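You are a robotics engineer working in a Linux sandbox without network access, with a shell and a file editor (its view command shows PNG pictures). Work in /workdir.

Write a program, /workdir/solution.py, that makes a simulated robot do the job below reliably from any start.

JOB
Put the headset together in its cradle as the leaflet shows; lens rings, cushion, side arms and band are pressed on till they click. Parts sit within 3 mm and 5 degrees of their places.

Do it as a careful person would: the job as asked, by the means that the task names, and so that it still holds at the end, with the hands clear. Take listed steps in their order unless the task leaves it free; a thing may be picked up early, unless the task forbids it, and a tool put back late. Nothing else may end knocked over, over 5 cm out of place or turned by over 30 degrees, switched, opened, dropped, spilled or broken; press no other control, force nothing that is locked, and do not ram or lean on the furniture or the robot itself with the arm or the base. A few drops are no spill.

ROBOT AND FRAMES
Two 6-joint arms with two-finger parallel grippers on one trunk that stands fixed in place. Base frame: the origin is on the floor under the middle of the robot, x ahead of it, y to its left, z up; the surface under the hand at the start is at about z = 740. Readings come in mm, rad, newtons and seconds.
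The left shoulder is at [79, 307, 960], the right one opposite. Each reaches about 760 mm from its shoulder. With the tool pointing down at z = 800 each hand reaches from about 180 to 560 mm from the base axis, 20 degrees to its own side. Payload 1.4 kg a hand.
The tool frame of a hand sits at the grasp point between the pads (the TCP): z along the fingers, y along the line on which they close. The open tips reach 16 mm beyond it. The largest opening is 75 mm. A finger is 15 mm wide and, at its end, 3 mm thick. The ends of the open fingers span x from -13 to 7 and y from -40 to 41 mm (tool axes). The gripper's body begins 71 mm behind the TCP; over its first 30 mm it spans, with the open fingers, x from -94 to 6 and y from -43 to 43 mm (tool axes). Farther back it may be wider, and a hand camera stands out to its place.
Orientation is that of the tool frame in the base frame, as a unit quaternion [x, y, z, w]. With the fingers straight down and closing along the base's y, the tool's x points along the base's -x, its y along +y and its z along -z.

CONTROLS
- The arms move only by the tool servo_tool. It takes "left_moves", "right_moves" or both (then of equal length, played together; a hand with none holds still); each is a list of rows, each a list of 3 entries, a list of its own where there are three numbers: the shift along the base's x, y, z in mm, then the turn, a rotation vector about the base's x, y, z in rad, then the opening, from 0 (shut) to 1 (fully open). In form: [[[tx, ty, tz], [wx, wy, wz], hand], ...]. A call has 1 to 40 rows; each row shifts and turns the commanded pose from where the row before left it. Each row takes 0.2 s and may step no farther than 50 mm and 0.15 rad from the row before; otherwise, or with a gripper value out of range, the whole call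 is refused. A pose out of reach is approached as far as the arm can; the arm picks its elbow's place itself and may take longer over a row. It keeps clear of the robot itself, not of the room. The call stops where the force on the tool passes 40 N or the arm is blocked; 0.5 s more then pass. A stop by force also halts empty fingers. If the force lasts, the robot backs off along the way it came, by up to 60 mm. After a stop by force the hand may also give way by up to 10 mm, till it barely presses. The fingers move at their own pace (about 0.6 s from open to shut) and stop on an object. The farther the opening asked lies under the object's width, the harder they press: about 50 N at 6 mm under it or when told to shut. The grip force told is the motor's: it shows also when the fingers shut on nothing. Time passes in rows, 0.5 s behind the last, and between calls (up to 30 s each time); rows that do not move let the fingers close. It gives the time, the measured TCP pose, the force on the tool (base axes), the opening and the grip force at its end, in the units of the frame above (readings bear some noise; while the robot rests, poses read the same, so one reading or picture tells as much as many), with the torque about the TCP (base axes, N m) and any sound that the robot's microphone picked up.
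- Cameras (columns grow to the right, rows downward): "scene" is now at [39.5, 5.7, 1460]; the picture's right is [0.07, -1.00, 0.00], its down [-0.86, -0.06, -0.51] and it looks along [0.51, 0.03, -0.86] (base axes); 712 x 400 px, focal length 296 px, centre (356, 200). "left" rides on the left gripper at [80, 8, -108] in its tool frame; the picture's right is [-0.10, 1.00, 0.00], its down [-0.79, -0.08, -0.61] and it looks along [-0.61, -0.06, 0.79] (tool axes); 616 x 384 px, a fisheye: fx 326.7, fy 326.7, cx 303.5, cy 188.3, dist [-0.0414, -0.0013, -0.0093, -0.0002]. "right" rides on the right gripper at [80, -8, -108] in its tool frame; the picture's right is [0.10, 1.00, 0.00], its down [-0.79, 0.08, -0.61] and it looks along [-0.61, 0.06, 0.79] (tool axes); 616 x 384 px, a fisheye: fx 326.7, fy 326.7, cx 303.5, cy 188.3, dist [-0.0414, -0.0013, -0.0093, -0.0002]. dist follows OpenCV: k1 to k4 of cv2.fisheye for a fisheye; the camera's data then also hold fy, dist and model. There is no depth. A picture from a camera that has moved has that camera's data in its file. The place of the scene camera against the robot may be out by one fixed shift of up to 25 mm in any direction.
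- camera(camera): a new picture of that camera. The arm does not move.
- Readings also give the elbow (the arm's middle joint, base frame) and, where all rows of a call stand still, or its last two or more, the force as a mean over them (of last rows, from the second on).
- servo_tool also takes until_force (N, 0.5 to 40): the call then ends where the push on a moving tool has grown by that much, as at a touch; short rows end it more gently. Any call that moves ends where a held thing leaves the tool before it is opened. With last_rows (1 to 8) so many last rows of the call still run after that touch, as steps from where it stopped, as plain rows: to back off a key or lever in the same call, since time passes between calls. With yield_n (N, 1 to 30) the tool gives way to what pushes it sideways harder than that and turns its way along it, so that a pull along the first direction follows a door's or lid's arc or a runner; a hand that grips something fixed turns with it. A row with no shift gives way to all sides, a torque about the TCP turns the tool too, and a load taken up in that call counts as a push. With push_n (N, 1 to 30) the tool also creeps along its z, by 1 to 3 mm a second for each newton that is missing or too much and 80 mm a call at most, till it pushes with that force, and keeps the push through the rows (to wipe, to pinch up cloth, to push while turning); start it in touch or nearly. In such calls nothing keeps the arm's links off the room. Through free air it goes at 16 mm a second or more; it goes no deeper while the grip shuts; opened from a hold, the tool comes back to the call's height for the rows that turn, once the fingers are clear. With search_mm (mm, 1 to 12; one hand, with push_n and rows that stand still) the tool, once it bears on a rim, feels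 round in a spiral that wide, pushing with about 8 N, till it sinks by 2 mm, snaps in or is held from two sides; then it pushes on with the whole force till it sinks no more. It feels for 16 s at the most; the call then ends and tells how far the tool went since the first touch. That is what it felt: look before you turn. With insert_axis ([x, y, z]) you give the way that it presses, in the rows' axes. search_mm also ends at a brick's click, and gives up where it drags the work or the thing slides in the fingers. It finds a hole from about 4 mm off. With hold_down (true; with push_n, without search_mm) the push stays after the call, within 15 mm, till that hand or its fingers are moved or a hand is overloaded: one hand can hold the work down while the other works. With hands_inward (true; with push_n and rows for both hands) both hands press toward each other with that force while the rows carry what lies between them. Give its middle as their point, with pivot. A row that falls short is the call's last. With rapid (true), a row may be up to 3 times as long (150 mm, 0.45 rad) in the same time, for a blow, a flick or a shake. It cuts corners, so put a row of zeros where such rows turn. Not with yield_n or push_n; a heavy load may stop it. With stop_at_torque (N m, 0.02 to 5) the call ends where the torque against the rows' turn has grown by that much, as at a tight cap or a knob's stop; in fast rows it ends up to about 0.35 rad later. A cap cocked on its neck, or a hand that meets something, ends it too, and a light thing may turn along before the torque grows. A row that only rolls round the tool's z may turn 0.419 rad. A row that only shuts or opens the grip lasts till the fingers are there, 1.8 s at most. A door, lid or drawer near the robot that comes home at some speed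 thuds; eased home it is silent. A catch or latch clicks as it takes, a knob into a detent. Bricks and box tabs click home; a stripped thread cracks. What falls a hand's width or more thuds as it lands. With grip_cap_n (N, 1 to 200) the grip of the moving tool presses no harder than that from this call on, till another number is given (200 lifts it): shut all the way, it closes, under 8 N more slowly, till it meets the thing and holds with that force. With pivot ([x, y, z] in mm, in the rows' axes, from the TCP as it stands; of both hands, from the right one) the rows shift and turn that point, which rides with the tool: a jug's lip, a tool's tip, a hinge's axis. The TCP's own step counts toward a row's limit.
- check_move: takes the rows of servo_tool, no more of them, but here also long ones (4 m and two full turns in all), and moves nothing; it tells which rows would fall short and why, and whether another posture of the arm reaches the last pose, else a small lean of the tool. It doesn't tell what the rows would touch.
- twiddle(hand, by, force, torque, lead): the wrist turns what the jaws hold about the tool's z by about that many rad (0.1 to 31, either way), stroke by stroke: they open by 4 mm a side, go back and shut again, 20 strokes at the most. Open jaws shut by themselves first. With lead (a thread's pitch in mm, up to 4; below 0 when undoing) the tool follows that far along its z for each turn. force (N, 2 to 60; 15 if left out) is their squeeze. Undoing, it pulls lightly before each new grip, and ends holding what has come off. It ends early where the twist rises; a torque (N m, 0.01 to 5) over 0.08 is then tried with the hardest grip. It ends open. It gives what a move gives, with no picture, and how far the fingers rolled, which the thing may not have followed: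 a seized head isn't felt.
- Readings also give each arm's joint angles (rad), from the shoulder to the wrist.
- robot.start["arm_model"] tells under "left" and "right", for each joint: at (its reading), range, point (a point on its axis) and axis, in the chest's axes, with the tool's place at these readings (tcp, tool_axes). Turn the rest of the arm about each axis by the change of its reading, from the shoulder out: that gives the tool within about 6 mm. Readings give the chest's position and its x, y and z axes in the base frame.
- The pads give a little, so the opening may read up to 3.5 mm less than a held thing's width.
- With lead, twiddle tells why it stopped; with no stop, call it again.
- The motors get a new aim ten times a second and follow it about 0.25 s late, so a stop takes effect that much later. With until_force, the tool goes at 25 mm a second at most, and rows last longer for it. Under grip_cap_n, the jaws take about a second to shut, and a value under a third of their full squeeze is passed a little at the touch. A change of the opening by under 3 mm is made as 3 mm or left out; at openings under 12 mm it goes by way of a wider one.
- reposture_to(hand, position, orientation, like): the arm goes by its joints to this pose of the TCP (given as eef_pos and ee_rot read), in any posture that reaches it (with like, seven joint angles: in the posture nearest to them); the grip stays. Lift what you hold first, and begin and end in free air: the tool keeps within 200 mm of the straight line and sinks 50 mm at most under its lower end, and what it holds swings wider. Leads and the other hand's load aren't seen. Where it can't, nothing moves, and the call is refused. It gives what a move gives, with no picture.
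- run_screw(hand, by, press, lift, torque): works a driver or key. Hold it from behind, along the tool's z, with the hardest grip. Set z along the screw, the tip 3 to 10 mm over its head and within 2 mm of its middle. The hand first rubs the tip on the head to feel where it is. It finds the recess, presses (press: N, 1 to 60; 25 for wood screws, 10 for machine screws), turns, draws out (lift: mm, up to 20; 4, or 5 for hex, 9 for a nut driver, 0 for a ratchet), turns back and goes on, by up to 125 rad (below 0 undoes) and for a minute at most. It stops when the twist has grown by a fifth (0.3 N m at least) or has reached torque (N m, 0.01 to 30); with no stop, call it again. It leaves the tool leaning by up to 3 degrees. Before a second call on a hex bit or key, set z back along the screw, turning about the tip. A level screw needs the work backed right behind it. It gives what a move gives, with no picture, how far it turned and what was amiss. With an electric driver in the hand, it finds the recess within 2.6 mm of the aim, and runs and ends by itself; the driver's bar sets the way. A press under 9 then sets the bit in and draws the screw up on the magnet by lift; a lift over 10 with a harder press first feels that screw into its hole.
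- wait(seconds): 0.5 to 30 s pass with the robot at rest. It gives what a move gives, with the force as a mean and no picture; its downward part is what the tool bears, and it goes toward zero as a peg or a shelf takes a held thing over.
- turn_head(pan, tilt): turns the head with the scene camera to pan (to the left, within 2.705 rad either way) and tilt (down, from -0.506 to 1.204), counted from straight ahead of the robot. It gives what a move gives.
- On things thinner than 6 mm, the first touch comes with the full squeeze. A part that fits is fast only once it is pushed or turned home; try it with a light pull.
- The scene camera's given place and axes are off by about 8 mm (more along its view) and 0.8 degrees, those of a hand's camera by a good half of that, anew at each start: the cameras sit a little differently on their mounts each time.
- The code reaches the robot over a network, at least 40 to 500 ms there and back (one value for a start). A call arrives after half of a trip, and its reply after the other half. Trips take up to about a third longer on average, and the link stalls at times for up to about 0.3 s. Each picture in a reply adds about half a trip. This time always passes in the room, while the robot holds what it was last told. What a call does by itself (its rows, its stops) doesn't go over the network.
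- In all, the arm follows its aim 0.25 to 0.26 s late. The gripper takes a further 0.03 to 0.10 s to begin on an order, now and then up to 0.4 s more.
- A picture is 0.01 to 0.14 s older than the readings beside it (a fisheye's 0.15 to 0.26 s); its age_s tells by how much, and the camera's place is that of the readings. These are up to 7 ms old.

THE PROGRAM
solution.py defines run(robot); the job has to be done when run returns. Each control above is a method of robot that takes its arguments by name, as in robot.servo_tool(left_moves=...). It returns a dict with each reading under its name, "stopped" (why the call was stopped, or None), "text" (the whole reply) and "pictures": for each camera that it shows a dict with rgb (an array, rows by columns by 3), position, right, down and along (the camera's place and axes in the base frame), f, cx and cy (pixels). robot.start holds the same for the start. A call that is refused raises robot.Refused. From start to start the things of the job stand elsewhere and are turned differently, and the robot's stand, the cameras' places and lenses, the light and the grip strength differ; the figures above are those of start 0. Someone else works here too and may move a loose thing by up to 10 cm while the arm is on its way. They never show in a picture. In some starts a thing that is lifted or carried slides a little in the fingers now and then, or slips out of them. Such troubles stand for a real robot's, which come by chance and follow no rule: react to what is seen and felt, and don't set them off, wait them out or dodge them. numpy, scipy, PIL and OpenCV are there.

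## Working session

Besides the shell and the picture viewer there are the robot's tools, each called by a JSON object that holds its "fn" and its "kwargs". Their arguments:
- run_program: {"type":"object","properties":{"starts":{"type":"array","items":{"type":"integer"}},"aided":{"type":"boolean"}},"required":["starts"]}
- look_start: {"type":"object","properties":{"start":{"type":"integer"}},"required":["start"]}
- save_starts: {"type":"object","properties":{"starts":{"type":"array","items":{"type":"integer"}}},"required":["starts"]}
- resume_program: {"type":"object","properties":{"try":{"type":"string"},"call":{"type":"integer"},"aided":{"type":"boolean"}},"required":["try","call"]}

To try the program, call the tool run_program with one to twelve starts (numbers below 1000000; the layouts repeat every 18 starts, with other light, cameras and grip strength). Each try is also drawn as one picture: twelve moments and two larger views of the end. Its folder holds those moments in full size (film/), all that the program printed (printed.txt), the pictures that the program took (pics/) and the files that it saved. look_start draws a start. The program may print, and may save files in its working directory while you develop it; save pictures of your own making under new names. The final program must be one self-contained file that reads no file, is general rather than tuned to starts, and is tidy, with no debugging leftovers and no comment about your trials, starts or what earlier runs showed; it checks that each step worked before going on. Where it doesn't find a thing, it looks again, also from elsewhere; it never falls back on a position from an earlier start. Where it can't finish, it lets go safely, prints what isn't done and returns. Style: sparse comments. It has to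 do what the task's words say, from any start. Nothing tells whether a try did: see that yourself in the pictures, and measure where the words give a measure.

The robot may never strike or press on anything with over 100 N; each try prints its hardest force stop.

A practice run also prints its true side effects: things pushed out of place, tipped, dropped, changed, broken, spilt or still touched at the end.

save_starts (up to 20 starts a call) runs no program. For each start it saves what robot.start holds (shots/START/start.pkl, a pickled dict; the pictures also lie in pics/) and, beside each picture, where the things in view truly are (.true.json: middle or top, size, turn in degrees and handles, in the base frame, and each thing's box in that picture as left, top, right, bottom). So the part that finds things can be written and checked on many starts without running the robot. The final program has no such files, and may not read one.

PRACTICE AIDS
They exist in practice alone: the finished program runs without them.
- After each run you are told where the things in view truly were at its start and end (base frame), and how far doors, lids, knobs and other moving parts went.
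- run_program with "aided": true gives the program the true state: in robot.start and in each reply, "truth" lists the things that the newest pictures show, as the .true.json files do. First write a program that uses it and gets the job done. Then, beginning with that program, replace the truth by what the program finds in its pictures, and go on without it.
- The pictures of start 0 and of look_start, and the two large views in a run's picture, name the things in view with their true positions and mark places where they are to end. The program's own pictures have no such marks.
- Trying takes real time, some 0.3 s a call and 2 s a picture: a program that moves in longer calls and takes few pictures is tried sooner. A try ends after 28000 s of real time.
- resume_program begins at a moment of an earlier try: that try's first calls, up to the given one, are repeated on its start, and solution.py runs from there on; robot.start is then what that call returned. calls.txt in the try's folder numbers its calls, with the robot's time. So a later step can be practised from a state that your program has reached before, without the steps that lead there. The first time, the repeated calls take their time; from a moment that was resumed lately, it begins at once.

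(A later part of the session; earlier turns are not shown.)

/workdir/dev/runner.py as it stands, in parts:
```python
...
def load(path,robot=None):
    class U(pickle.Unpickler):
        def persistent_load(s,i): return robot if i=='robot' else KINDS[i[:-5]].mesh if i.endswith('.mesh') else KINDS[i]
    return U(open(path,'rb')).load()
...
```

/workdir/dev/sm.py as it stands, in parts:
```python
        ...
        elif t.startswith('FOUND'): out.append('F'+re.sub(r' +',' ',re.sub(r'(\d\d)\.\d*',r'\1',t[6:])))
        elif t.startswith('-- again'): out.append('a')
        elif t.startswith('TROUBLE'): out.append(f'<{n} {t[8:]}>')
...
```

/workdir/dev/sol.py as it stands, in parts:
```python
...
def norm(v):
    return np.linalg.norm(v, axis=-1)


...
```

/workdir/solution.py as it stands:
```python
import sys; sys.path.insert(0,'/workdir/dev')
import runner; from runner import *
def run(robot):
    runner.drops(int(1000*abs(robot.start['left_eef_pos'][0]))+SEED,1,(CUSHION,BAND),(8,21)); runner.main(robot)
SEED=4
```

{"fn": "run_program", "kwargs": {"starts": [0,1,2,3,4,5,6,8,10,12,14,16]}}

```text
start 0: the program ran to its end; ended at 854 s after 331 calls; force stops 0; side effects: none; picture: runs/030_start0/film.png
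truly, at the start (base frame, mm): spacer frame middle [436.0, 202.0, 746.0], turned 10.0 degrees; lens ring middle [386.0, -210.0, 747.0], turned 65.0 degrees; side arm middle [475.0, -214.0, 807.0], turned 24.0 degrees; lens ring middle [607.0, -246.0, 747.0], turned 18.0 degrees; side arm middle [516.0, -196.0, 807.0], turned 24.0 degrees; face cushion middle [434.0, 383.0, 754.0], turned 141.0 degrees; battery band middle [618.0, -498.0, 794.0], turned 72.0 degrees; slotted block middle [496.0, -205.0, 752.0], turned 24.0 degrees; headset visor middle [500.0, -30.0, 783.0], turned -90.0 degrees; band rest middle [608.0, -432.0, 751.0], turned -28.0 degrees
truly, at the end (base frame, mm): spacer frame middle [499.0, -31.0, 800.0], turned -90.0 degrees; lens ring middle [509.0, -63.0, 802.0], turned 32.0 degrees; side arm middle [500.0, -125.0, 832.0], turned 91.0 degrees; lens ring middle [509.0, 1.0, 802.0], turned 65.0 degrees; side arm middle [499.0, 63.0, 832.0], turned 92.0 degrees; face cushion middle [499.0, -31.0, 820.0], turned -90.0 degrees; battery band middle [499.0, -31.0, 919.0], turned 90.0 degrees
the cushion was let go
the cushion did not click
The headset is together.

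start 1: the program ran to its end; ended at 1010 s after 368 calls; force stops 0; side effects: none; picture: runs/030_start1/film.png
truly, at the start (base frame, mm): spacer frame middle [351.0, -53.0, 746.0], turned -92.0 degrees; lens ring middle [621.0, -135.0, 747.0], turned -32.0 degrees; side arm middle [460.0, -229.0, 807.0], turned 12.0 degrees; lens ring middle [355.0, -296.0, 747.0], turned -76.0 degrees; side arm middle [504.0, -219.0, 807.0], turned 12.0 degrees; face cushion middle [455.0, 264.0, 754.0], turned -122.0 degrees; battery band middle [437.0, -428.0, 798.0], turned 29.0 degrees; headset visor middle [500.0, -30.0, 783.0], turned -90.0 degrees; slotted block middle [482.0, -224.0, 752.0], turned 12.0 degrees; band rest middle [523.0, -415.0, 751.0], turned 8.0 degrees
truly, at the end (base frame, mm): spacer frame middle [499.0, -31.0, 800.0], turned -90.0 degrees; lens ring middle [509.0, 1.0, 802.0], turned -2.0 degrees; side arm middle [499.0, -125.0, 832.0], turned 91.0 degrees; lens ring middle [509.0, -63.0, 802.0], turned -90.0 degrees; side arm middle [499.0, 63.0, 832.0], turned 89.0 degrees; face cushion middle [499.0, -31.0, 820.0], turned -90.0 degrees; battery band middle [667.0, -219.0, 794.0], turned 96.0 degrees
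the cushion was let go
the cushion did not click
the band was let go
no way to take the band
no way to take the band
no way to take the band
no way to take the band
no way to take the band
no way to take the band
Not put on: band

start 2: the program ran to its end; ended at 963 s after 356 calls; force stops 0; side effects: none; picture: runs/030_start2/film.png
truly, at the start (base frame, mm): spacer frame middle [568.0, 189.0, 746.0], turned -175.0 degrees; lens ring middle [360.0, 39.0, 747.0], turned 110.0 degrees; side arm middle [358.0, -235.0, 807.0], turned 23.0 degrees; lens ring middle [561.0, -260.0, 747.0], turned -85.0 degrees; side arm middle [400.0, -217.0, 807.0], turned 23.0 degrees; face cushion middle [572.0, 365.0, 754.0], turned -1.0 degrees; battery band middle [511.0, -438.0, 794.0], turned 88.0 degrees; slotted block middle [379.0, -226.0, 752.0], turned 23.0 degrees; band rest middle [540.0, -377.0, 751.0], turned 20.0 degrees; headset visor middle [500.0, 20.0, 783.0], turned -90.0 degrees
truly, at the end (base frame, mm): spacer frame middle [499.0, 19.0, 800.0], turned -90.0 degrees; lens ring middle [509.0, 51.0, 802.0], turned 124.0 degrees; side arm middle [499.0, 113.0, 832.0], turned 89.0 degrees; lens ring middle [509.0, -13.0, 802.0], turned -55.0 degrees; side arm middle [499.0, -75.0, 832.0], turned 90.0 degrees; face cushion middle [499.0, 19.0, 820.0], turned -90.0 degrees; battery band middle [499.0, 19.0, 919.0], turned -90.0 degrees
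the cushion was let go
the cushion did not click
the band was let go
the band slipped out of the fingers
The headset is together.

start 3: the program ran to its end; ended at 780 s after 313 calls; force stops 0; side effects: none; picture: runs/030_start3/film.png
truly, at the start (base frame, mm): spacer frame middle [377.0, 256.0, 746.0], turned 10.0 degrees; lens ring middle [360.0, 43.0, 747.0], turned -122.0 degrees; side arm middle [482.0, -81.0, 807.0], turned 1.0 degrees; lens ring middle [353.0, -172.0, 747.0], turned 175.0 degrees; side arm middle [527.0, -80.0, 807.0], turned 1.0 degrees; face cushion middle [398.0, 457.0, 754.0], turned 59.0 degrees; battery band middle [596.0, -338.0, 794.0], turned 83.0 degrees; slotted block middle [505.0, -81.0, 752.0], turned 1.0 degrees; band rest middle [512.0, -286.0, 751.0], turned -1.0 degrees; headset visor middle [500.0, 70.0, 783.0], turned -90.0 degrees
truly, at the end (base frame, mm): spacer frame middle [499.0, 69.0, 800.0], turned -90.0 degrees; lens ring middle [509.0, 101.0, 802.0], turned -137.0 degrees; side arm middle [499.0, 163.0, 832.0], turned -92.0 degrees; lens ring middle [509.0, 37.0, 802.0], turned -172.0 degrees; side arm middle [499.0, -25.0, 832.0], turned -90.0 degrees; face cushion middle [499.0, 69.0, 820.0], turned -90.0 degrees; battery band middle [499.0, 69.0, 919.0], turned 90.0 degrees
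the cushion is no longer where it was
the cushion was let go
the cushion did not click
The headset is together.

start 4: the program ran to its end; ended at 765 s after 350 calls; force stops 0; side effects: none; picture: runs/030_start4/film.png
truly, at the start (base frame, mm): spacer frame middle [383.0, 305.0, 746.0], turned -161.0 degrees; lens ring middle [384.0, 25.0, 747.0], turned 126.0 degrees; side arm middle [470.0, -130.0, 807.0], turned -40.0 degrees; lens ring middle [643.0, -197.0, 747.0], turned 0.0 degrees; side arm middle [505.0, -158.0, 807.0], turned -40.0 degrees; face cushion middle [517.0, 444.0, 754.0], turned 1.0 degrees; battery band middle [602.0, -368.0, 798.0], turned 173.0 degrees; headset visor middle [500.0, 70.0, 783.0], turned -90.0 degrees; slotted block middle [487.0, -144.0, 752.0], turned -40.0 degrees
truly, at the end (base frame, mm): spacer frame middle [500.0, 69.0, 800.0], turned -91.0 degrees; lens ring middle [510.0, 101.0, 802.0], turned 94.0 degrees; side arm middle [501.0, 163.0, 832.0], turned -91.0 degrees; lens ring middle [509.0, 37.0, 802.0], turned 45.0 degrees; side arm middle [498.0, -25.0, 832.0], turned -90.0 degrees; face cushion middle [500.0, 69.0, 820.0], turned -91.0 degrees; battery band middle [500.0, 69.0, 919.0], turned -91.0 degrees
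the cushion was let go
the cushion did not click
the band was let go
The headset is together.

start 5: the program ran to its end; ended at 721 s after 317 calls; force stops 0; side effects: none; picture: runs/030_start5/film.png
truly, at the start (base frame, mm): spacer frame middle [357.0, 230.0, 746.0], turned -83.0 degrees; lens ring middle [403.0, -11.0, 747.0], turned 5.0 degrees; side arm middle [462.0, -159.0, 807.0], turned -1.0 degrees; lens ring middle [518.0, -25.0, 747.0], turned 179.0 degrees; side arm middle [507.0, -159.0, 807.0], turned -1.0 degrees; face cushion middle [396.0, 526.0, 754.0], turned 90.0 degrees; battery band middle [433.0, -320.0, 798.0], turned -148.0 degrees; band rest middle [461.0, -265.0, 751.0], turned 10.0 degrees; slotted block middle [485.0, -159.0, 752.0], turned -1.0 degrees; headset visor middle [500.0, 120.0, 783.0], turned -90.0 degrees
truly, at the end (base frame, mm): spacer frame middle [499.0, 119.0, 800.0], turned -90.0 degrees; lens ring middle [509.0, 151.0, 802.0], turned -56.0 degrees; side arm middle [499.0, 213.0, 832.0], turned -89.0 degrees; lens ring middle [509.0, 87.0, 802.0], turned 176.0 degrees; side arm middle [499.0, 25.0, 832.0], turned -90.0 degrees; face cushion middle [499.0, 119.0, 820.0], turned -90.0 degrees; battery band middle [499.0, 119.0, 919.0], turned -90.0 degrees
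the cushion was let go
the cushion did not click
the band was let go
The headset is together.

start 6: the program ran to its end; ended at 791 s after 312 calls; force stops 0; side effects: none; picture: runs/030_start6/film.png
truly, at the start (base frame, mm): spacer frame middle [474.0, 222.0, 746.0], turned -4.0 degrees; lens ring middle [303.0, -174.0, 747.0], turned 89.0 degrees; side arm middle [474.0, -168.0, 807.0], turned 31.0 degrees; lens ring middle [399.0, 57.0, 747.0], turned 131.0 degrees; side arm middle [513.0, -145.0, 807.0], turned 31.0 degrees; face cushion middle [398.0, 390.0, 754.0], turned -111.0 degrees; battery band middle [459.0, -422.0, 798.0], turned -29.0 degrees; headset visor middle [500.0, 20.0, 783.0], turned -90.0 degrees; band rest middle [392.0, -365.0, 751.0], turned 2.0 degrees; slotted block middle [494.0, -156.0, 752.0], turned 31.0 degrees; leaflet middle [693.0, -2.0, 873.0], turned -92.0 degrees
truly, at the end (base frame, mm): spacer frame middle [499.0, 20.0, 800.0], turned -90.0 degrees; lens ring middle [509.0, -12.0, 802.0], turned 43.0 degrees; side arm middle [499.0, 114.0, 832.0], turned 90.0 degrees; lens ring middle [509.0, 52.0, 802.0], turned 70.0 degrees; side arm middle [499.0, -74.0, 832.0], turned 91.0 degrees; face cushion middle [499.0, 20.0, 820.0], turned -90.0 degrees; battery band middle [499.0, 20.0, 919.0], turned 90.0 degrees; band rest middle [390.0, -364.0, 751.0], turned 2.0 degrees
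the cushion was let go
the band was let go
the band slipped out of the fingers
The headset is together.

start 8: the program ran to its end; ended at 902 s after 424 calls; force stops 0; side effects: none; picture: runs/030_start8/film.png
truly, at the start (base frame, mm): spacer frame middle [610.0, 219.0, 746.0], turned -2.0 degrees; lens ring middle [360.0, 84.0, 747.0], turned 128.0 degrees; side arm middle [397.0, -192.0, 807.0], turned -16.0 degrees; lens ring middle [404.0, 5.0, 747.0], turned -84.0 degrees; side arm middle [441.0, -205.0, 807.0], turned -16.0 degrees; face cushion middle [598.0, 448.0, 754.0], turned -5.0 degrees; battery band middle [508.0, -394.0, 798.0], turned -7.0 degrees; slotted block middle [419.0, -198.0, 752.0], turned -16.0 degrees; band rest middle [564.0, -393.0, 751.0], turned -20.0 degrees; headset visor middle [550.0, 20.0, 783.0], turned -90.0 degrees
truly, at the end (base frame, mm): spacer frame middle [549.0, 19.0, 800.0], turned -91.0 degrees; lens ring middle [560.0, 51.0, 802.0], turned 157.0 degrees; side arm middle [551.0, 113.0, 832.0], turned 88.0 degrees; lens ring middle [559.0, -13.0, 802.0], turned -69.0 degrees; side arm middle [548.0, -75.0, 832.0], turned -90.0 degrees; face cushion middle [550.0, 19.0, 820.0], turned -91.0 degrees; battery band middle [550.0, 19.0, 919.0], turned 89.0 degrees
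the cushion was let go
the band was let go
the band would not go on
The headset is together.

start 10: the program ran to its end; ended at 1046 s after 367 calls; force stops 0; side effects: none; picture: runs/030_start10/film.png
truly, at the start (base frame, mm): spacer frame middle [380.0, 255.0, 746.0], turned -104.0 degrees; lens ring middle [405.0, -109.0, 747.0], turned 50.0 degrees; side arm middle [481.0, -164.0, 807.0], turned -1.0 degrees; lens ring middle [497.0, -52.0, 747.0], turned 125.0 degrees; side arm middle [526.0, -164.0, 807.0], turned -1.0 degrees; face cushion middle [563.0, 450.0, 754.0], turned 89.0 degrees; battery band middle [459.0, -285.0, 798.0], turned 39.0 degrees; headset visor middle [550.0, 120.0, 783.0], turned -90.0 degrees; slotted block middle [504.0, -164.0, 752.0], turned -1.0 degrees; band rest middle [541.0, -256.0, 751.0], turned 6.0 degrees
truly, at the end (base frame, mm): spacer frame middle [550.0, 119.0, 800.0], turned -91.0 degrees; lens ring middle [561.0, 151.0, 802.0], turned 49.0 degrees; side arm middle [552.0, 213.0, 832.0], turned 89.0 degrees; lens ring middle [559.0, 87.0, 802.0], turned 122.0 degrees; side arm middle [548.0, 25.0, 831.0], turned 89.0 degrees; face cushion middle [550.0, 119.0, 820.0], turned -91.0 degrees; battery band middle [859.0, -102.0, 764.0], turned 101.0 degrees
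the cushion was let go
the band was let go
no way to take the band
no way to take the band
no way to take the band
no way to take the band
no way to take the band
no way to take the band
Not put on: band

start 12: the program ran to its end; ended at 1146 s after 377 calls; force stops 0; side effects: none; picture: runs/030_start12/film.png
truly, at the start (base frame, mm): spacer frame middle [444.0, 273.0, 746.0], turned -177.0 degrees; lens ring middle [309.0, -36.0, 747.0], turned -104.0 degrees; side arm middle [363.0, -221.0, 807.0], turned 11.0 degrees; lens ring middle [492.0, -90.0, 747.0], turned 127.0 degrees; side arm middle [407.0, -212.0, 807.0], turned 11.0 degrees; face cushion middle [362.0, 450.0, 754.0], turned 175.0 degrees; battery band middle [589.0, -352.0, 794.0], turned -126.0 degrees; slotted block middle [385.0, -217.0, 752.0], turned 11.0 degrees; band rest middle [480.0, -305.0, 751.0], turned 0.0 degrees
truly, at the end (base frame, mm): spacer frame middle [500.0, 71.0, 800.0], turned -90.0 degrees; lens ring middle [510.0, 102.0, 802.0], turned -93.0 degrees; side arm middle [500.0, 164.0, 832.0], turned 89.0 degrees; lens ring middle [509.0, 38.0, 802.0], turned 156.0 degrees; side arm middle [499.0, -24.0, 832.0], turned 90.0 degrees; face cushion middle [500.0, 70.0, 820.0], turned -90.0 degrees; battery band middle [611.0, -59.0, 794.0], turned -109.0 degrees
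the cushion was let go
the cushion did not click
the band was let go
no way to take the band
no way to take the band
no way to take the band
no way to take the band
no way to take the band
no way to take the band
Not put on: band

start 14: the program ran to its end; ended at 662 s after 307 calls; force stops 0; side effects: none; picture: runs/030_start14/film.png
truly, at the start (base frame, mm): spacer frame middle [546.0, 252.0, 746.0], turned -11.0 degrees; lens ring middle [470.0, 95.0, 747.0], turned -167.0 degrees; side arm middle [450.0, -196.0, 807.0], turned -12.0 degrees; lens ring middle [433.0, -47.0, 747.0], turned 174.0 degrees; side arm middle [494.0, -205.0, 807.0], turned -12.0 degrees; face cushion middle [467.0, 446.0, 754.0], turned -117.0 degrees; battery band middle [682.0, -401.0, 798.0], turned 108.0 degrees; slotted block middle [472.0, -200.0, 752.0], turned -12.0 degrees
truly, at the end (base frame, mm): spacer frame middle [599.0, 68.0, 800.0], turned -90.0 degrees; lens ring middle [609.0, 101.0, 802.0], turned 179.0 degrees; side arm middle [599.0, 163.0, 832.0], turned 88.0 degrees; lens ring middle [609.0, 37.0, 802.0], turned 174.0 degrees; side arm middle [599.0, -25.0, 832.0], turned -89.0 degrees; face cushion middle [599.0, 69.0, 820.0], turned -90.0 degrees; battery band middle [599.0, 69.0, 919.0], turned 90.0 degrees
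the cushion was let go
the cushion did not click
The headset is together.

start 16: the program ran to its end; ended at 830 s after 317 calls; force stops 0; side effects: none; picture: runs/030_start16/film.png
truly, at the start (base frame, mm): spacer frame middle [459.0, 261.0, 746.0], turned -20.0 degrees; lens ring middle [347.0, -26.0, 747.0], turned 130.0 degrees; side arm middle [400.0, -197.0, 807.0], turned -15.0 degrees; lens ring middle [539.0, -96.0, 747.0], turned -40.0 degrees; side arm middle [443.0, -208.0, 807.0], turned -15.0 degrees; face cushion middle [512.0, 427.0, 754.0], turned -27.0 degrees; battery band middle [511.0, -400.0, 798.0], turned -130.0 degrees; slotted block middle [422.0, -203.0, 752.0], turned -15.0 degrees; band rest middle [480.0, -305.0, 751.0], turned 0.0 degrees; headset visor middle [500.0, 70.0, 783.0], turned -90.0 degrees
truly, at the end (base frame, mm): spacer frame middle [499.0, 70.0, 800.0], turned -90.0 degrees; lens ring middle [509.0, 102.0, 802.0], turned 133.0 degrees; side arm middle [499.0, 164.0, 832.0], turned -90.0 degrees; lens ring middle [509.0, 38.0, 802.0], turned 4.0 degrees; side arm middle [499.0, -24.0, 832.0], turned -89.0 degrees; face cushion middle [499.0, 70.0, 820.0], turned -90.0 degrees; battery band middle [715.0, -533.0, 764.0], turned -121.0 degrees
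the cushion was let go
the band was let go
no way to take the band
no way to take the band
no way to take the band
no way to take the band
no way to take the band
no way to take the band
Not put on: band
```

```bash
cd /workdir; sed -i "s/        elif t.startswith('-- again')/        elif t.startswith('FOUND'): out.append('F'+re.sub(r' +',' ',re.sub(r'(\\\\d\\\\d)\\\\.\\\\d*',r'\\\\1',t[6:])))\n&/" dev/sm.py; python3 dev/sm.py 030 | sed 's/^\([0-9]*:\).*sp[LR][0-9]* /\1 /' | cut -c1-900
```

```text
0: |129 cuL16~ DROP[381 356 785] <140 the cushion was let go> F0.85 [385 358 754] [ 0. -0. 1.] False |154 cuL8~ |171 cuL3 <201 the cushion did not click> s |233 siR23 s |262 siR22 s |293 baR90k DROP[ 606 -492 840] s END331
1: |122 cuL3 DROP[481 181 818] <134 the cushion was let go> F0.91 [468 234 754] [-0. 0. 1.] False |148 cuL6 <178 the cushion did not click> s |210 siR61 s !b !r |249 siR22 s |279 baR26 DROP[ 526 -129 903] <291 the band was let go> F0.85 [ 663 -212 794] [ 0. -0. -1.] True <307 no way to take the band> F0.83 [ 663 -214 794] [ 0. -0. -1.] True <319 no way to take the band> F0.85 [ 663 -214 794] [ 0. -0. -1.] True <331 no way to take the band> F0.83 [ 663 -214 793] [ 0. -0. -1.] True <343 no way to take the band> F0.82 [ 663 -214 793] [ 0. -0. -1.] True <355 no way to take the band> F0.85 [ 663 -213 794 ] [ 0. -0. -1.] True <367 no way to take the band> END368
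2: |113 cuL1 DROP[526 154 850] <123 the cushion was let go> F0.89 [538 198 760] [ 0. -0.1 1. ] True |139 cuL4 <170 the cushion did not click> s |202 siR22 s |235 siL25 s |267 baR26 DROP[ 460 -301 839] <279 the band was let go> F0.86 [ 672 -199 762 ] [ 0. 1. -0.] False |293 baR96k !d <303 the band slipped out of the fingers> F0.88 [ 659 -187 762] [-0. -1. -0.] False |317 baR96k s END356
3: |123 cuL0 <126 the cushion is no longer where it was> moved60 |128 cuL3 DROP[498 379 802] <140 the cushion was let go> F0.86 [478 411 754] [-0. 0. 1.] False |154 cuL16 <182 the cushion did not click> s |211 siR25 s |244 siL62 s |275 baR100 DROP[537 25 900] s END313
4: |118 cuL1 DROP[513 431 821] <128 the cushion was let go> F0.92 [518 440 755] [0. 0. 1.] False |142 cuL4 <172 the cushion did not click> s |204 siL62 s |236 siR24 a a s |290 baR27 DROP[ 618 -316 798] <302 the band was let go> F0.89 [ 623 -348 797] [-0. 0. 1.] False |316 baR27 s END350
5: |111 cuL0 DROP[441 472 786] <122 the cushion was let go> F0.84 [422 499 755] [-0. 0. 1.] False |136 cuL16 <164 the cushion did not click> s |193 siR23 s |228 siL63 s |260 baR27 DROP[ 494 -269 815] <271 the band was let go> F0.83 [ 471 -292 797] [ 0. -0. 1.] False |285 baR27 s END317
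6: |109 cuL1 DROP[471 204 839] <120 the cushion was let go> F0.82 [466 251 755] [0. 0. 1.] False |134 cuL4 s |162 siR22 s |194 siL24 s |228 baR26 DROP[ 486 -353 865] <239 the band was let go> F0.89 [ 477 -379 796] [-0. 0. 1.] False |253 baR28 !d <261 the band slipped out of the fingers> F0.87 [ 476 -377 796] [-0. 0. 1.] False |275 baR26 s END312
8: |125 cuL5 DROP[570 237 836] <136 the cushion was let go> F0.86 [570 292 756] [-0. 0. 1.] False |150 cuL2 s |181 siR24 a s |226 siL26 s |257 baR27 DROP[ 524 -336 805] <268 the band was let go> F0.92 [ 489 -374 798] [ 0. -0. 1.] True |282 baR27 a a a a a a <373 the band would not go on> |385 baR28 s END424
10: |117 cuL21~ DROP[472 423 806] <131 the cushion was let go> F0.82 [478 423 755] [0. 0. 1.] False |145 cuL1 s |176 siL25 a a s |232 siR63 s |263 baR28 DROP[587 -17 897] <274 the band was let go> F0.90 [ 856 -110 755] [-0. -1. 0.] True <291 no way to take the band> F0.87 [ 855 -109 757 ] [-0. -1. 0.] True <306 no way to take the band> F0.90 [ 855 -109 757] [-0. -1. 0.] True <321 no way to take the band> F0.91 [ 854 -111 756] [-0. -1. 0.] True <336 no way to take the band> F0.86 [ 854 -109 756] [ 0. -1. 0.] True <351 no way to take the band> F0.89 [ 854 -109 757 ] [ 0. -1. 0.] True <366 no way to take the band> END367
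12: |111 cuL25 DROP[395 441 785] <122 the cushion was let go> F0.90 [375 460 753] [ 0. -0. 1.] False |136 cuL28 <164 the cushion did not click> s |196 siL25 s |231 siL26 s |266 baR27 DROP[521 41 932] <277 the band was let go> F0.75 [616 -47 793] [ 0. -0. -1.] True <296 no way to take the band> F0.75 [616 -47 793] [ 0. -0. -1.] True <312 no way to take the band> F0.79 [616 -47 793] [ 0. -0. -1.] True <328 no way to take the band> F0.81 [617 -47 794] [ 0. -0. -1.] True <344 no way to take the band> F0.77 [616 -47 794 ] [ 0. -0. -1.] True <360 no way to take the band> F0.78 [616 -47 794] [-0. 0. -1.] True <376 no way to take the band> END377
14: |121 cuL5 DROP[568 272 838] <134 the cushion was let go> F0.89 [542 345 755] [-0. 0. 1.] False |148 cuL5 <179 the cushion did not click> s |210 siR25 s |243 siL27 s |274 baR55 DROP[ 693 -401  892] s END307
16: |113 cuL1 DROP[538 339 850] <126 the cushion was let go> F0.85 [515 426 754] [-0. -0. 1.] False |140 cuL4 s |168 siL62 s |199 siR24 s |229 baR27 DROP[ 545 -353 797] <242 the band was let go> F0.89 [ 724 -527 763] [-0. -1. -0.] False <256 no way to take the band> F0.90 [ 724 -527 760 ] [-0. -1. 0.] False <268 no way to take the band> F0.90 [ 723 -527 758] [0. 1. 0.] True <280 no way to take the band> F0.90 [ 724 -525 758] [-0. -1. 0.] True <292 no way to take the band> F0.90 [ 723 -527 758 ] [0. 1. 0.] True <304 no way to take the band> F0.90 [ 723 -527 757] [-0. -1. 0.] True <316 no way to take the band> END317
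```

```bash
cd /workdir && for x in "030_start2 293 304" "030_start6 253 262" "026_start11 383 394" "028_start58 118 128" "029_start74 121 131"; do set -- $x; echo "== $1"; awk -v a=$2 -v b=$3 '{n=substr($1,2)+0} n>=a&&n<=b' runs/$1/notes.txt | grep -E "width|!!|checkpoint|at grasp|band right|cushion left" | cut -c1-190; done; python3 - <<'E'
import pickle,numpy as np
np.set_printoptions(precision=1,suppress=True,linewidth=200)
for run,side,a,b in (('030_start2','right',299,303),('030_start6','right',259,262),('026_start11','right',389,392),('028_start58','left',125,128),('029_start74','left',128,131)):
    f=open(f'/workdir/runs/{run}/calls.pkl','rb'); pickle.load(f); n=0; print(run)
    while True:
        try: name,kw,r=pickle.load(f)
        except EOFError: break
        n+=1
        if a<=n<=b and side+'_moves' in kw: print(n,r.get('clock'),len(kw[side+'_moves']),np.array(r[side+'_eef_pos']),r[side+'_width'],r[side+'_finger_force'],r[side+'_contact_force'],(r['stopped'] or '')[:20],r.get('heard'),np.round([np.linalg.norm(x[0]) for x in kw[side+'_moves']]).astype(int)[:10])
E
```

```text
== 030_start2
[293] band right 12.83 96 -0.24 direct
[300]   at grasp [ 0.6 -0.9  0.1 -0.  -0.2 -0.2] [4.2, 1.7, 2.1]
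[301]   width 39.10 39.00 [ 0.3  0.2  0.  -0.1 -0.2  0.2]
[302] == checkpoint held 1096s real, 94s cpu
[303]   !! right [] stopped in row 5 (right hand): the held thing left the tool; the commanded pose is now the measured one 0.00
== 030_start6
[253] band right 4.70 28 0.00 direct
[259]   at grasp [ 0.5  0.3 -0.2  0.  -0.1  0.1] [-1.8, -0.1, 1.0]
[260]   width 41.60 42.60 [ 0.3 -0.  -1.1  0.   0.  -0. ]
[261]   !! right [] stopped in row 7 (right hand): the held thing left the tool; the commanded pose is now the measured one 0.00
== 026_start11
[383] band right 4.85 28 0.00 direct
[389]   at grasp [-0.1 -0.4 -0.1 -0.1 -0.2 -0.2] [-1.6, 0.9, 2.2]
[390]   width 41.60 42.60 [ 0.6 -0.  -0.7 -0.  -0.1  0. ]
[391] == checkpoint held 1250s real, 168s cpu
[392]   !! right [] stopped in row 7 (right hand): the held thing left the tool; the commanded pose is now the measured one 21.80
== 028_start58
[118] cushion left 2.89 1 0.00 direct
[124]   at grasp [-0.7  0.8  0.1 -0.   0.   0.3] [-2.0, 0.1, 0.4]
[125]   width 9.50 9.30 [-1.1  0.4  0.1 -0.1  0.1  0.3]
[126] == checkpoint held 539s real, 46s cpu
[127]   !! left [] stopped in row 5 (left hand): the held thing left the tool; the commanded pose is now the measured one 0.00
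== 029_start74
[121] cushion left 3.14 1 0.00 direct
[127]   at grasp [-0.6  0.4  1.  -0.   0.1 -0. ] [-4.4, 0.4, 0.6]
[128]   width 10.20 9.30 [ 2.5  0.6  3.1  0.  -0.6 -0. ]
[129] == checkpoint held 466s real, 40s cpu
[130]   !! left [] stopped in row 4 (left hand): the held thing left the tool; the commanded pose is now the measured one 0.00
030_start2
299 788.6 1 [ 653.1 -227.4  771.3] 63.5 0.0 [-1.1, -0.9, 0.8]  None [9]
300 789.9 1 [ 652.7 -228.6  768.5] 63.5 0.1 [4.2, 1.7, 2.1]  None [8]
301 792.2 1 [ 652.8 -228.4  768.6] 39.1 59.7 [4.0, 1.8, 1.5]  None [0]
302 794.6 7 [ 649.3 -227.3  791.6] 39.1 58.9 [-0.3, -0.5, -3.4]  None [16  8  8  8  5  5  5]
303 797.9 38 [ 629.8 -229.5  889.1] 0.0 44.2 [-0.9, -0.1, 0.6] stopped in row 5 (ri None [11 12 21 23 30 35 35 33 12 15]
030_start6
259 645.5 1 [ 494.8 -378.4  839.4] 60.5 0.1 [-1.8, -0.1, 1.0]  None [7]
260 647.2 1 [ 495.1 -378.8  839.2] 41.6 60.0 [-1.1, 0.2, 0.0]  None [0]
261 649.8 7 [ 500.  -378.9  880.3] 0.0 44.7 [0.1, 0.0, 0.0] stopped in row 7 (ri None [11  7  7  7  8  5  5]
262 651.1 1 [ 500.  -379.   880.3] 59.5 0.1 [-0.2, 0.5, 0.2]  None [0]
026_start11
389 939.5 1 [ 475.7 -305.1  831.9] 60.6 0.0 [-1.6, 0.9, 2.2]  None [7]
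390 941.3 1 [ 476.3 -305.   830.7] 41.6 50.0 [-0.2, 0.9, -0.2]  None [0]
391 943.3 7 [ 477.5 -303.6  862.9] 41.6 50.7 [1.1, -0.3, -3.0]  None [10  5  7  7  5  5 11]
392 945.3 24 [ 536.1 -222.3  897.3] 21.8 0.1 [-1.4, -0.6, 1.9] stopped in row 7 (ri None [11 16 25 24 20 21 22 27 35 35]
028_start58
125 299.6 1 [500.9 412.3 763.2] 9.5 58.0 [-2.3, -0.6, 0.8]  None [0]
126 301.9 7 [496.2 411.1 790.9] 9.3 57.8 [-1.4, -0.4, -2.8]  None [13  6  6  6  5  5  5]
127 304.4 21 [489.9 403.4 882.8] 0.0 43.4 [-1.4, -0.3, -0.7] stopped in row 5 (le None [15 13 22 32 23 25 26 25 20 17]
128 305.6 1 [489.9 403.4 882.9] 23.0 0.1 [0.0, -0.2, -0.4]  None [0]
029_start74
128 252.0 1 [559.9 337.5 770.2] 10.2 59.5 [0.6, -0.2, 0.9]  None [0]
129 254.0 7 [557.4 338.1 797.4] 10.2 59.7 [0.6, -1.2, -1.6]  None [14  6  6  6  5  5  5]
130 255.9 20 [543.3 335.6 849.3] 0.0 42.5 [0.2, -0.4, 0.0] stopped in row 4 (le None [12 12 22 23 26 26 27 26 26 24]
131 257.1 1 [543.3 335.2 849.4] 24.0 0.0 [-0.4, 0.4, 0.6]  None [0]
```

```bash
cd /workdir && ls && wc -l src/* && cat solution.py && ls tries 2>/dev/null | tail -5; ls -d */ | head -30
```

```text
build.py
dev
nt
nv
pics
runs
shots
solution.py
src
src_023
start0
      0 src/__pycache__
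    129 src/a_base.py
    228 src/b_shapes.py
    411 src/c_vision.py
    324 src/d_arm.py
    135 src/e_plan.py
    823 src/f_job.py
   2050 total
dev/
pics/
runs/
shots/
src/
src_023/
start0/wc: src/__pycache__: Is a directory
```

```bash
cd /workdir && cat src/e_plan.py
```

```text
from d_arm import *
#CUT

# ---------------------------------------------------------------- grasps and views

DOWN, STANDING = turn('y', np.pi), np.eye(4)
LIES = {RING: [STANDING, shift(0, 0, 23.4) @ turn('x', np.pi / 2) @ shift(0, 0, -7.1), RING.flip],
        SIDE_ARM: [shift(0, 0, 4.4) @ turn('y', np.pi / 2) @ shift(0, 0, -60)],
        BAND: [STANDING] + [shift(0, 0, z) @ turn('x', a * DEG) @ shift(0, 0, -54) for z, a in ((19.5, 80.5), (23.5, 90))]}


def low_grasp(x, y, heading, tilt, z=2.5):
    """Fingers on either side of a low wall, leaning along it, their tips just above its foot."""
    z += 3.5 * np.cos(tilt) + max(5.1 * np.sin(tilt), -7.1 * np.sin(tilt))
    return shift(x, y, z) @ turn('z', heading) @ turn('y', -tilt) @ DOWN @ shift(-1.5, 0, -12)


def ring_grasps():
    upright = [(low_grasp(0, 0, 0, t * DEG), 46.8, (t / 30) ** 2 + 5 * (t < -10)) for t in range(-40, 46, 5)]
    return upright + [(RING.flip @ grasp, width, cost) for grasp, width, cost in upright]


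def rim_grasps(width, low, high, aside):
    """Grasps beside the nose, which is nearest to the middle, and, at a cost, on the other walls."""
    wall = grow(RIM, -3.55)
    sites = [(*(wall[i] + wall[i + 1]) / 2, np.arctan2(*(wall[i + 1] - wall[i])[::-1]), 0, 45) for i in (28, 30)]
    sites += [(x, 41.45, 0, aside + abs(x) / 20, 60) for x in (-25, 0, 25)]
    sites += [(38 * s, -41.45, 0, 2 * aside, 45) for s in (-1, 1)]
    sites += [(70.3 * s, 34.3 * t, -s * t * np.pi / 4, 2 * aside + 2, 40) for s in (-1, 1) for t in (-1, 1)]
    return [(low_grasp(x, y, heading + flip, t * DEG, min(low + (t - 24) ** 2 / 50, high)), width, cost + (t / 30) ** 2)
            for x, y, heading, cost, steepest in sites for flip in (0, np.pi) for t in range(10, steepest + 1, 5)]


def grasps_round(site, depth, width, cost):
    return [(site @ turn('y', -t * DEG) @ DOWN @ shift(1, 0, -depth), width, cost + (t / 70) ** 2)
            for t in np.arange(-135, 136, 7.5)]


def side_arm_grasps():
    site, lie = shift(0, 0, 82), inv(LIES[SIDE_ARM][0])
    lying = [(lie @ low_grasp(x, 0, heading, t * DEG, 2), width, cost + (t / 70) ** 2)
             for x, width, cost in ((20, 24.1, 2), (0, 24.1, 3), (-20, 24.1, 5), (50, 14.1, 8), (-50, 18, 8))
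             for heading in (0, np.pi) for t in np.arange(-37.5, 61, 7.5)]
    return grasps_round(site @ turn('z', np.pi / 2), 5, 8.8, 0) + grasps_round(site, 5, 24.1, 0.5) + lying


class Handling:
    """How a part is taken and put on: its grasps, how wide the fingers open, and how deep it engages."""

    def __init__(self, grasps, skews, gape, engage, hover, guides, weight=0.):
        self.grasps, self.widths, self.costs = (np.array(x) for x in zip(*grasps))
        self.skews, self.weight = np.radians(skews), weight
        self.gape, self.engage, self.hover, self.guides = gape, engage, hover, np.array(guides, float)


PINS = [(-PIN, 0, 0), (PIN, 0, 0)]
HANDLING = {
    RING: Handling(ring_grasps(), [0], 14, 8.5, 30, [(0, 0, 0)]),
    SPACER: Handling(rim_grasps(7.1, 2.5, 2.5, 0.3), [0, -8, 8], 16, 20.7, 38, PINS),
    CUSHION: Handling(rim_grasps(9.3, 5, 12, 4), [0, -8, 8], 14, 8, 26, PINS),
    SIDE_ARM: Handling(side_arm_grasps(), [0, -15, 15, -28, 28], 14, 23.9, 73, [(0, -9, 0), (0, 9, 0)]),
    BAND: Handling(grasps_round(shift(0, 0, 97), 5, 42.6, 0) +
                   [g for flip in (1, -1) for g in grasps_round(shift(0, 0, 89) @ turn('x', flip * np.pi / 2), 3, 39, 5)],
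                   [0, -7, 7, -14, 14], 18, 28, 47, [(-94.4, 0, 0), (94.4, 0, 0)], 1.2)}
CUSHION_ENDS = np.array([low_grasp(x, 4, heading, t * DEG, 13)
                         for x in (-77, 77) for heading in (-np.pi / 2, np.pi / 2) for t in range(0, 61, 5)])


def withdrawn(kind, T, tool):
    """The pose just clear of a part at pose T, for a tool that grasps it."""
    if kind in (SIDE_ARM, BAND):
        return tool @ shift(0, 0, -55)
    side = -np.sign((T[..., :3, 2] * tool[..., :3, 2]).sum(-1, keepdims=True))
    return shift((22 + kind.mesh.V[:, 2].max()) * side * T[..., :3, 2]) @ tool


def ease(arm, tools):
    """A quick cost for many tool poses, from the arm's reach and the table alone."""
    cost = np.full(tools.shape[:-2], np.inf)
    ok = (tools[..., 2, :3] @ HAND[:, :3].T + tools[..., 2, 3:] - HAND[:, 3]).min(-1) > TABLE + 6
    q = arm.solve(tools[ok])
    cost[ok] = np.where(room(q) > 0.15, strain(q), np.inf)
    return cost


def rate_tools(arm, kind, T, tools, widths, obstacles, gape, rise):
    """The cost of each tool pose on a part at pose T, with the way in and the lift; infinite where it can't be done."""
    back = withdrawn(kind, T, tools)
    Q = arm.solve(np.stack([tools, 0.7 * tools + 0.3 * back, back, shift(0, 0, rise) @ tools]))
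    cost = np.where(room(Q).min(0) > 0.05, strain(Q).max(0), np.inf)
    for width in np.unique(widths):
        ok = np.isfinite(cost) & (widths == width)
        if ok.any():
            centres, radii = arm.spheres(Q[:, ok].reshape(-1, 6), width + gape)
            tips = np.r_[finger_points(0)[:, 2] > -8, np.zeros((radii > 0).sum(), bool)]
            tight, wide = (obstacles.distance(centres[:, k], radii[k], (radii[k] == 0).sum()).reshape(4, -1).min(0)
                           for k in (tips, ~tips))
            squeeze = 2 / np.maximum(tight, 1) + 12 / np.maximum(wide, 1) + 20 * (wide < 6)
            cost[ok] += np.where(np.minimum(tight, wide) > 1, squeeze, np.inf)
    return cost


def rate(arm, kind, T, index, obstacles, gape, rise, skews=(0,)):
    """The cost of each of these grasps on a part at pose T, the tool's pose for it, and by how much that is askew."""
    handling = HANDLING[kind]
    tools = T @ kind.alike[:, None] @ handling.grasps[index]
    tools = np.concatenate([tools @ turn('x', skew) for skew in skews])
    skews = np.repeat(skews, kind.turns)
    cost = rate_tools(arm, kind, T, tools, handling.widths[index], obstacles, gape, rise) + 15 * np.abs(skews[:, None])
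    best = cost.argmin(0), np.arange(len(index))
    return cost[best], tools[best], skews[best[0]]


def viewpoints(arm, points, obstacles, blockers, distances, merit):
    """Postures from which the hand camera sees these points, best first; merit rates the direction of the view."""
    az, el, distance, roll, pitch = (x.ravel() for x in np.meshgrid(
        np.arange(-180, 180, 15) * DEG, np.arange(20, 71, 10) * DEG, distances, np.arange(-90, 91, 22.5) * DEG, [0.3, 0.1]))
    ahead = np.c_[np.cos(el) * np.cos(az), np.cos(el) * np.sin(az), -np.sin(el)]
    eyes = shift(points.mean(0) - distance[:, None] * ahead) @ turn('z', az) @ turn('y', np.pi / 2 + el) @ \
        turn('z', roll + np.pi / 2) @ turn('x', -pitch)
    Q = arm.solve(eyes @ inv(arm.eye.local))
    framed = arm.window[arm.lens.pixel(arm.lens.project(apply(arm.eye.pose @ inv(eyes), points)))].mean(1)
    cost = 0.4 * strain(Q) + distance / 100 + 0.1 * np.abs(Q - arm.q).sum(1) - merit(ahead) - 5 * framed - 2 * pitch
    i = np.flatnonzero((room(Q) > 0.1) & (framed > 0.5))
    i = i[np.argsort(cost[i])[:2500]]
    clear = obstacles.clearance(arm, Q[i], OPEN)
    i, clear = i[clear > 22], clear[clear > 22]
    t = np.linspace(0.12, 0.95, 14)[:, None, None, None]
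    sight = points + t * (eyes[i, None, :3, 3] - points)
    free = blockers.distance(np.moveaxis(sight, 0, 2).reshape(-1, len(t), 3)).reshape(len(i), len(points)) > 2
    chosen = []
    for k in i[np.argsort(cost[i] + 15 / clear - 4 * free.mean(1))]:
        if (norm(eyes[chosen, :3, 3] - eyes[k, :3, 3]) > 55).all():
            chosen.append(k)
    return Q[chosen]
```

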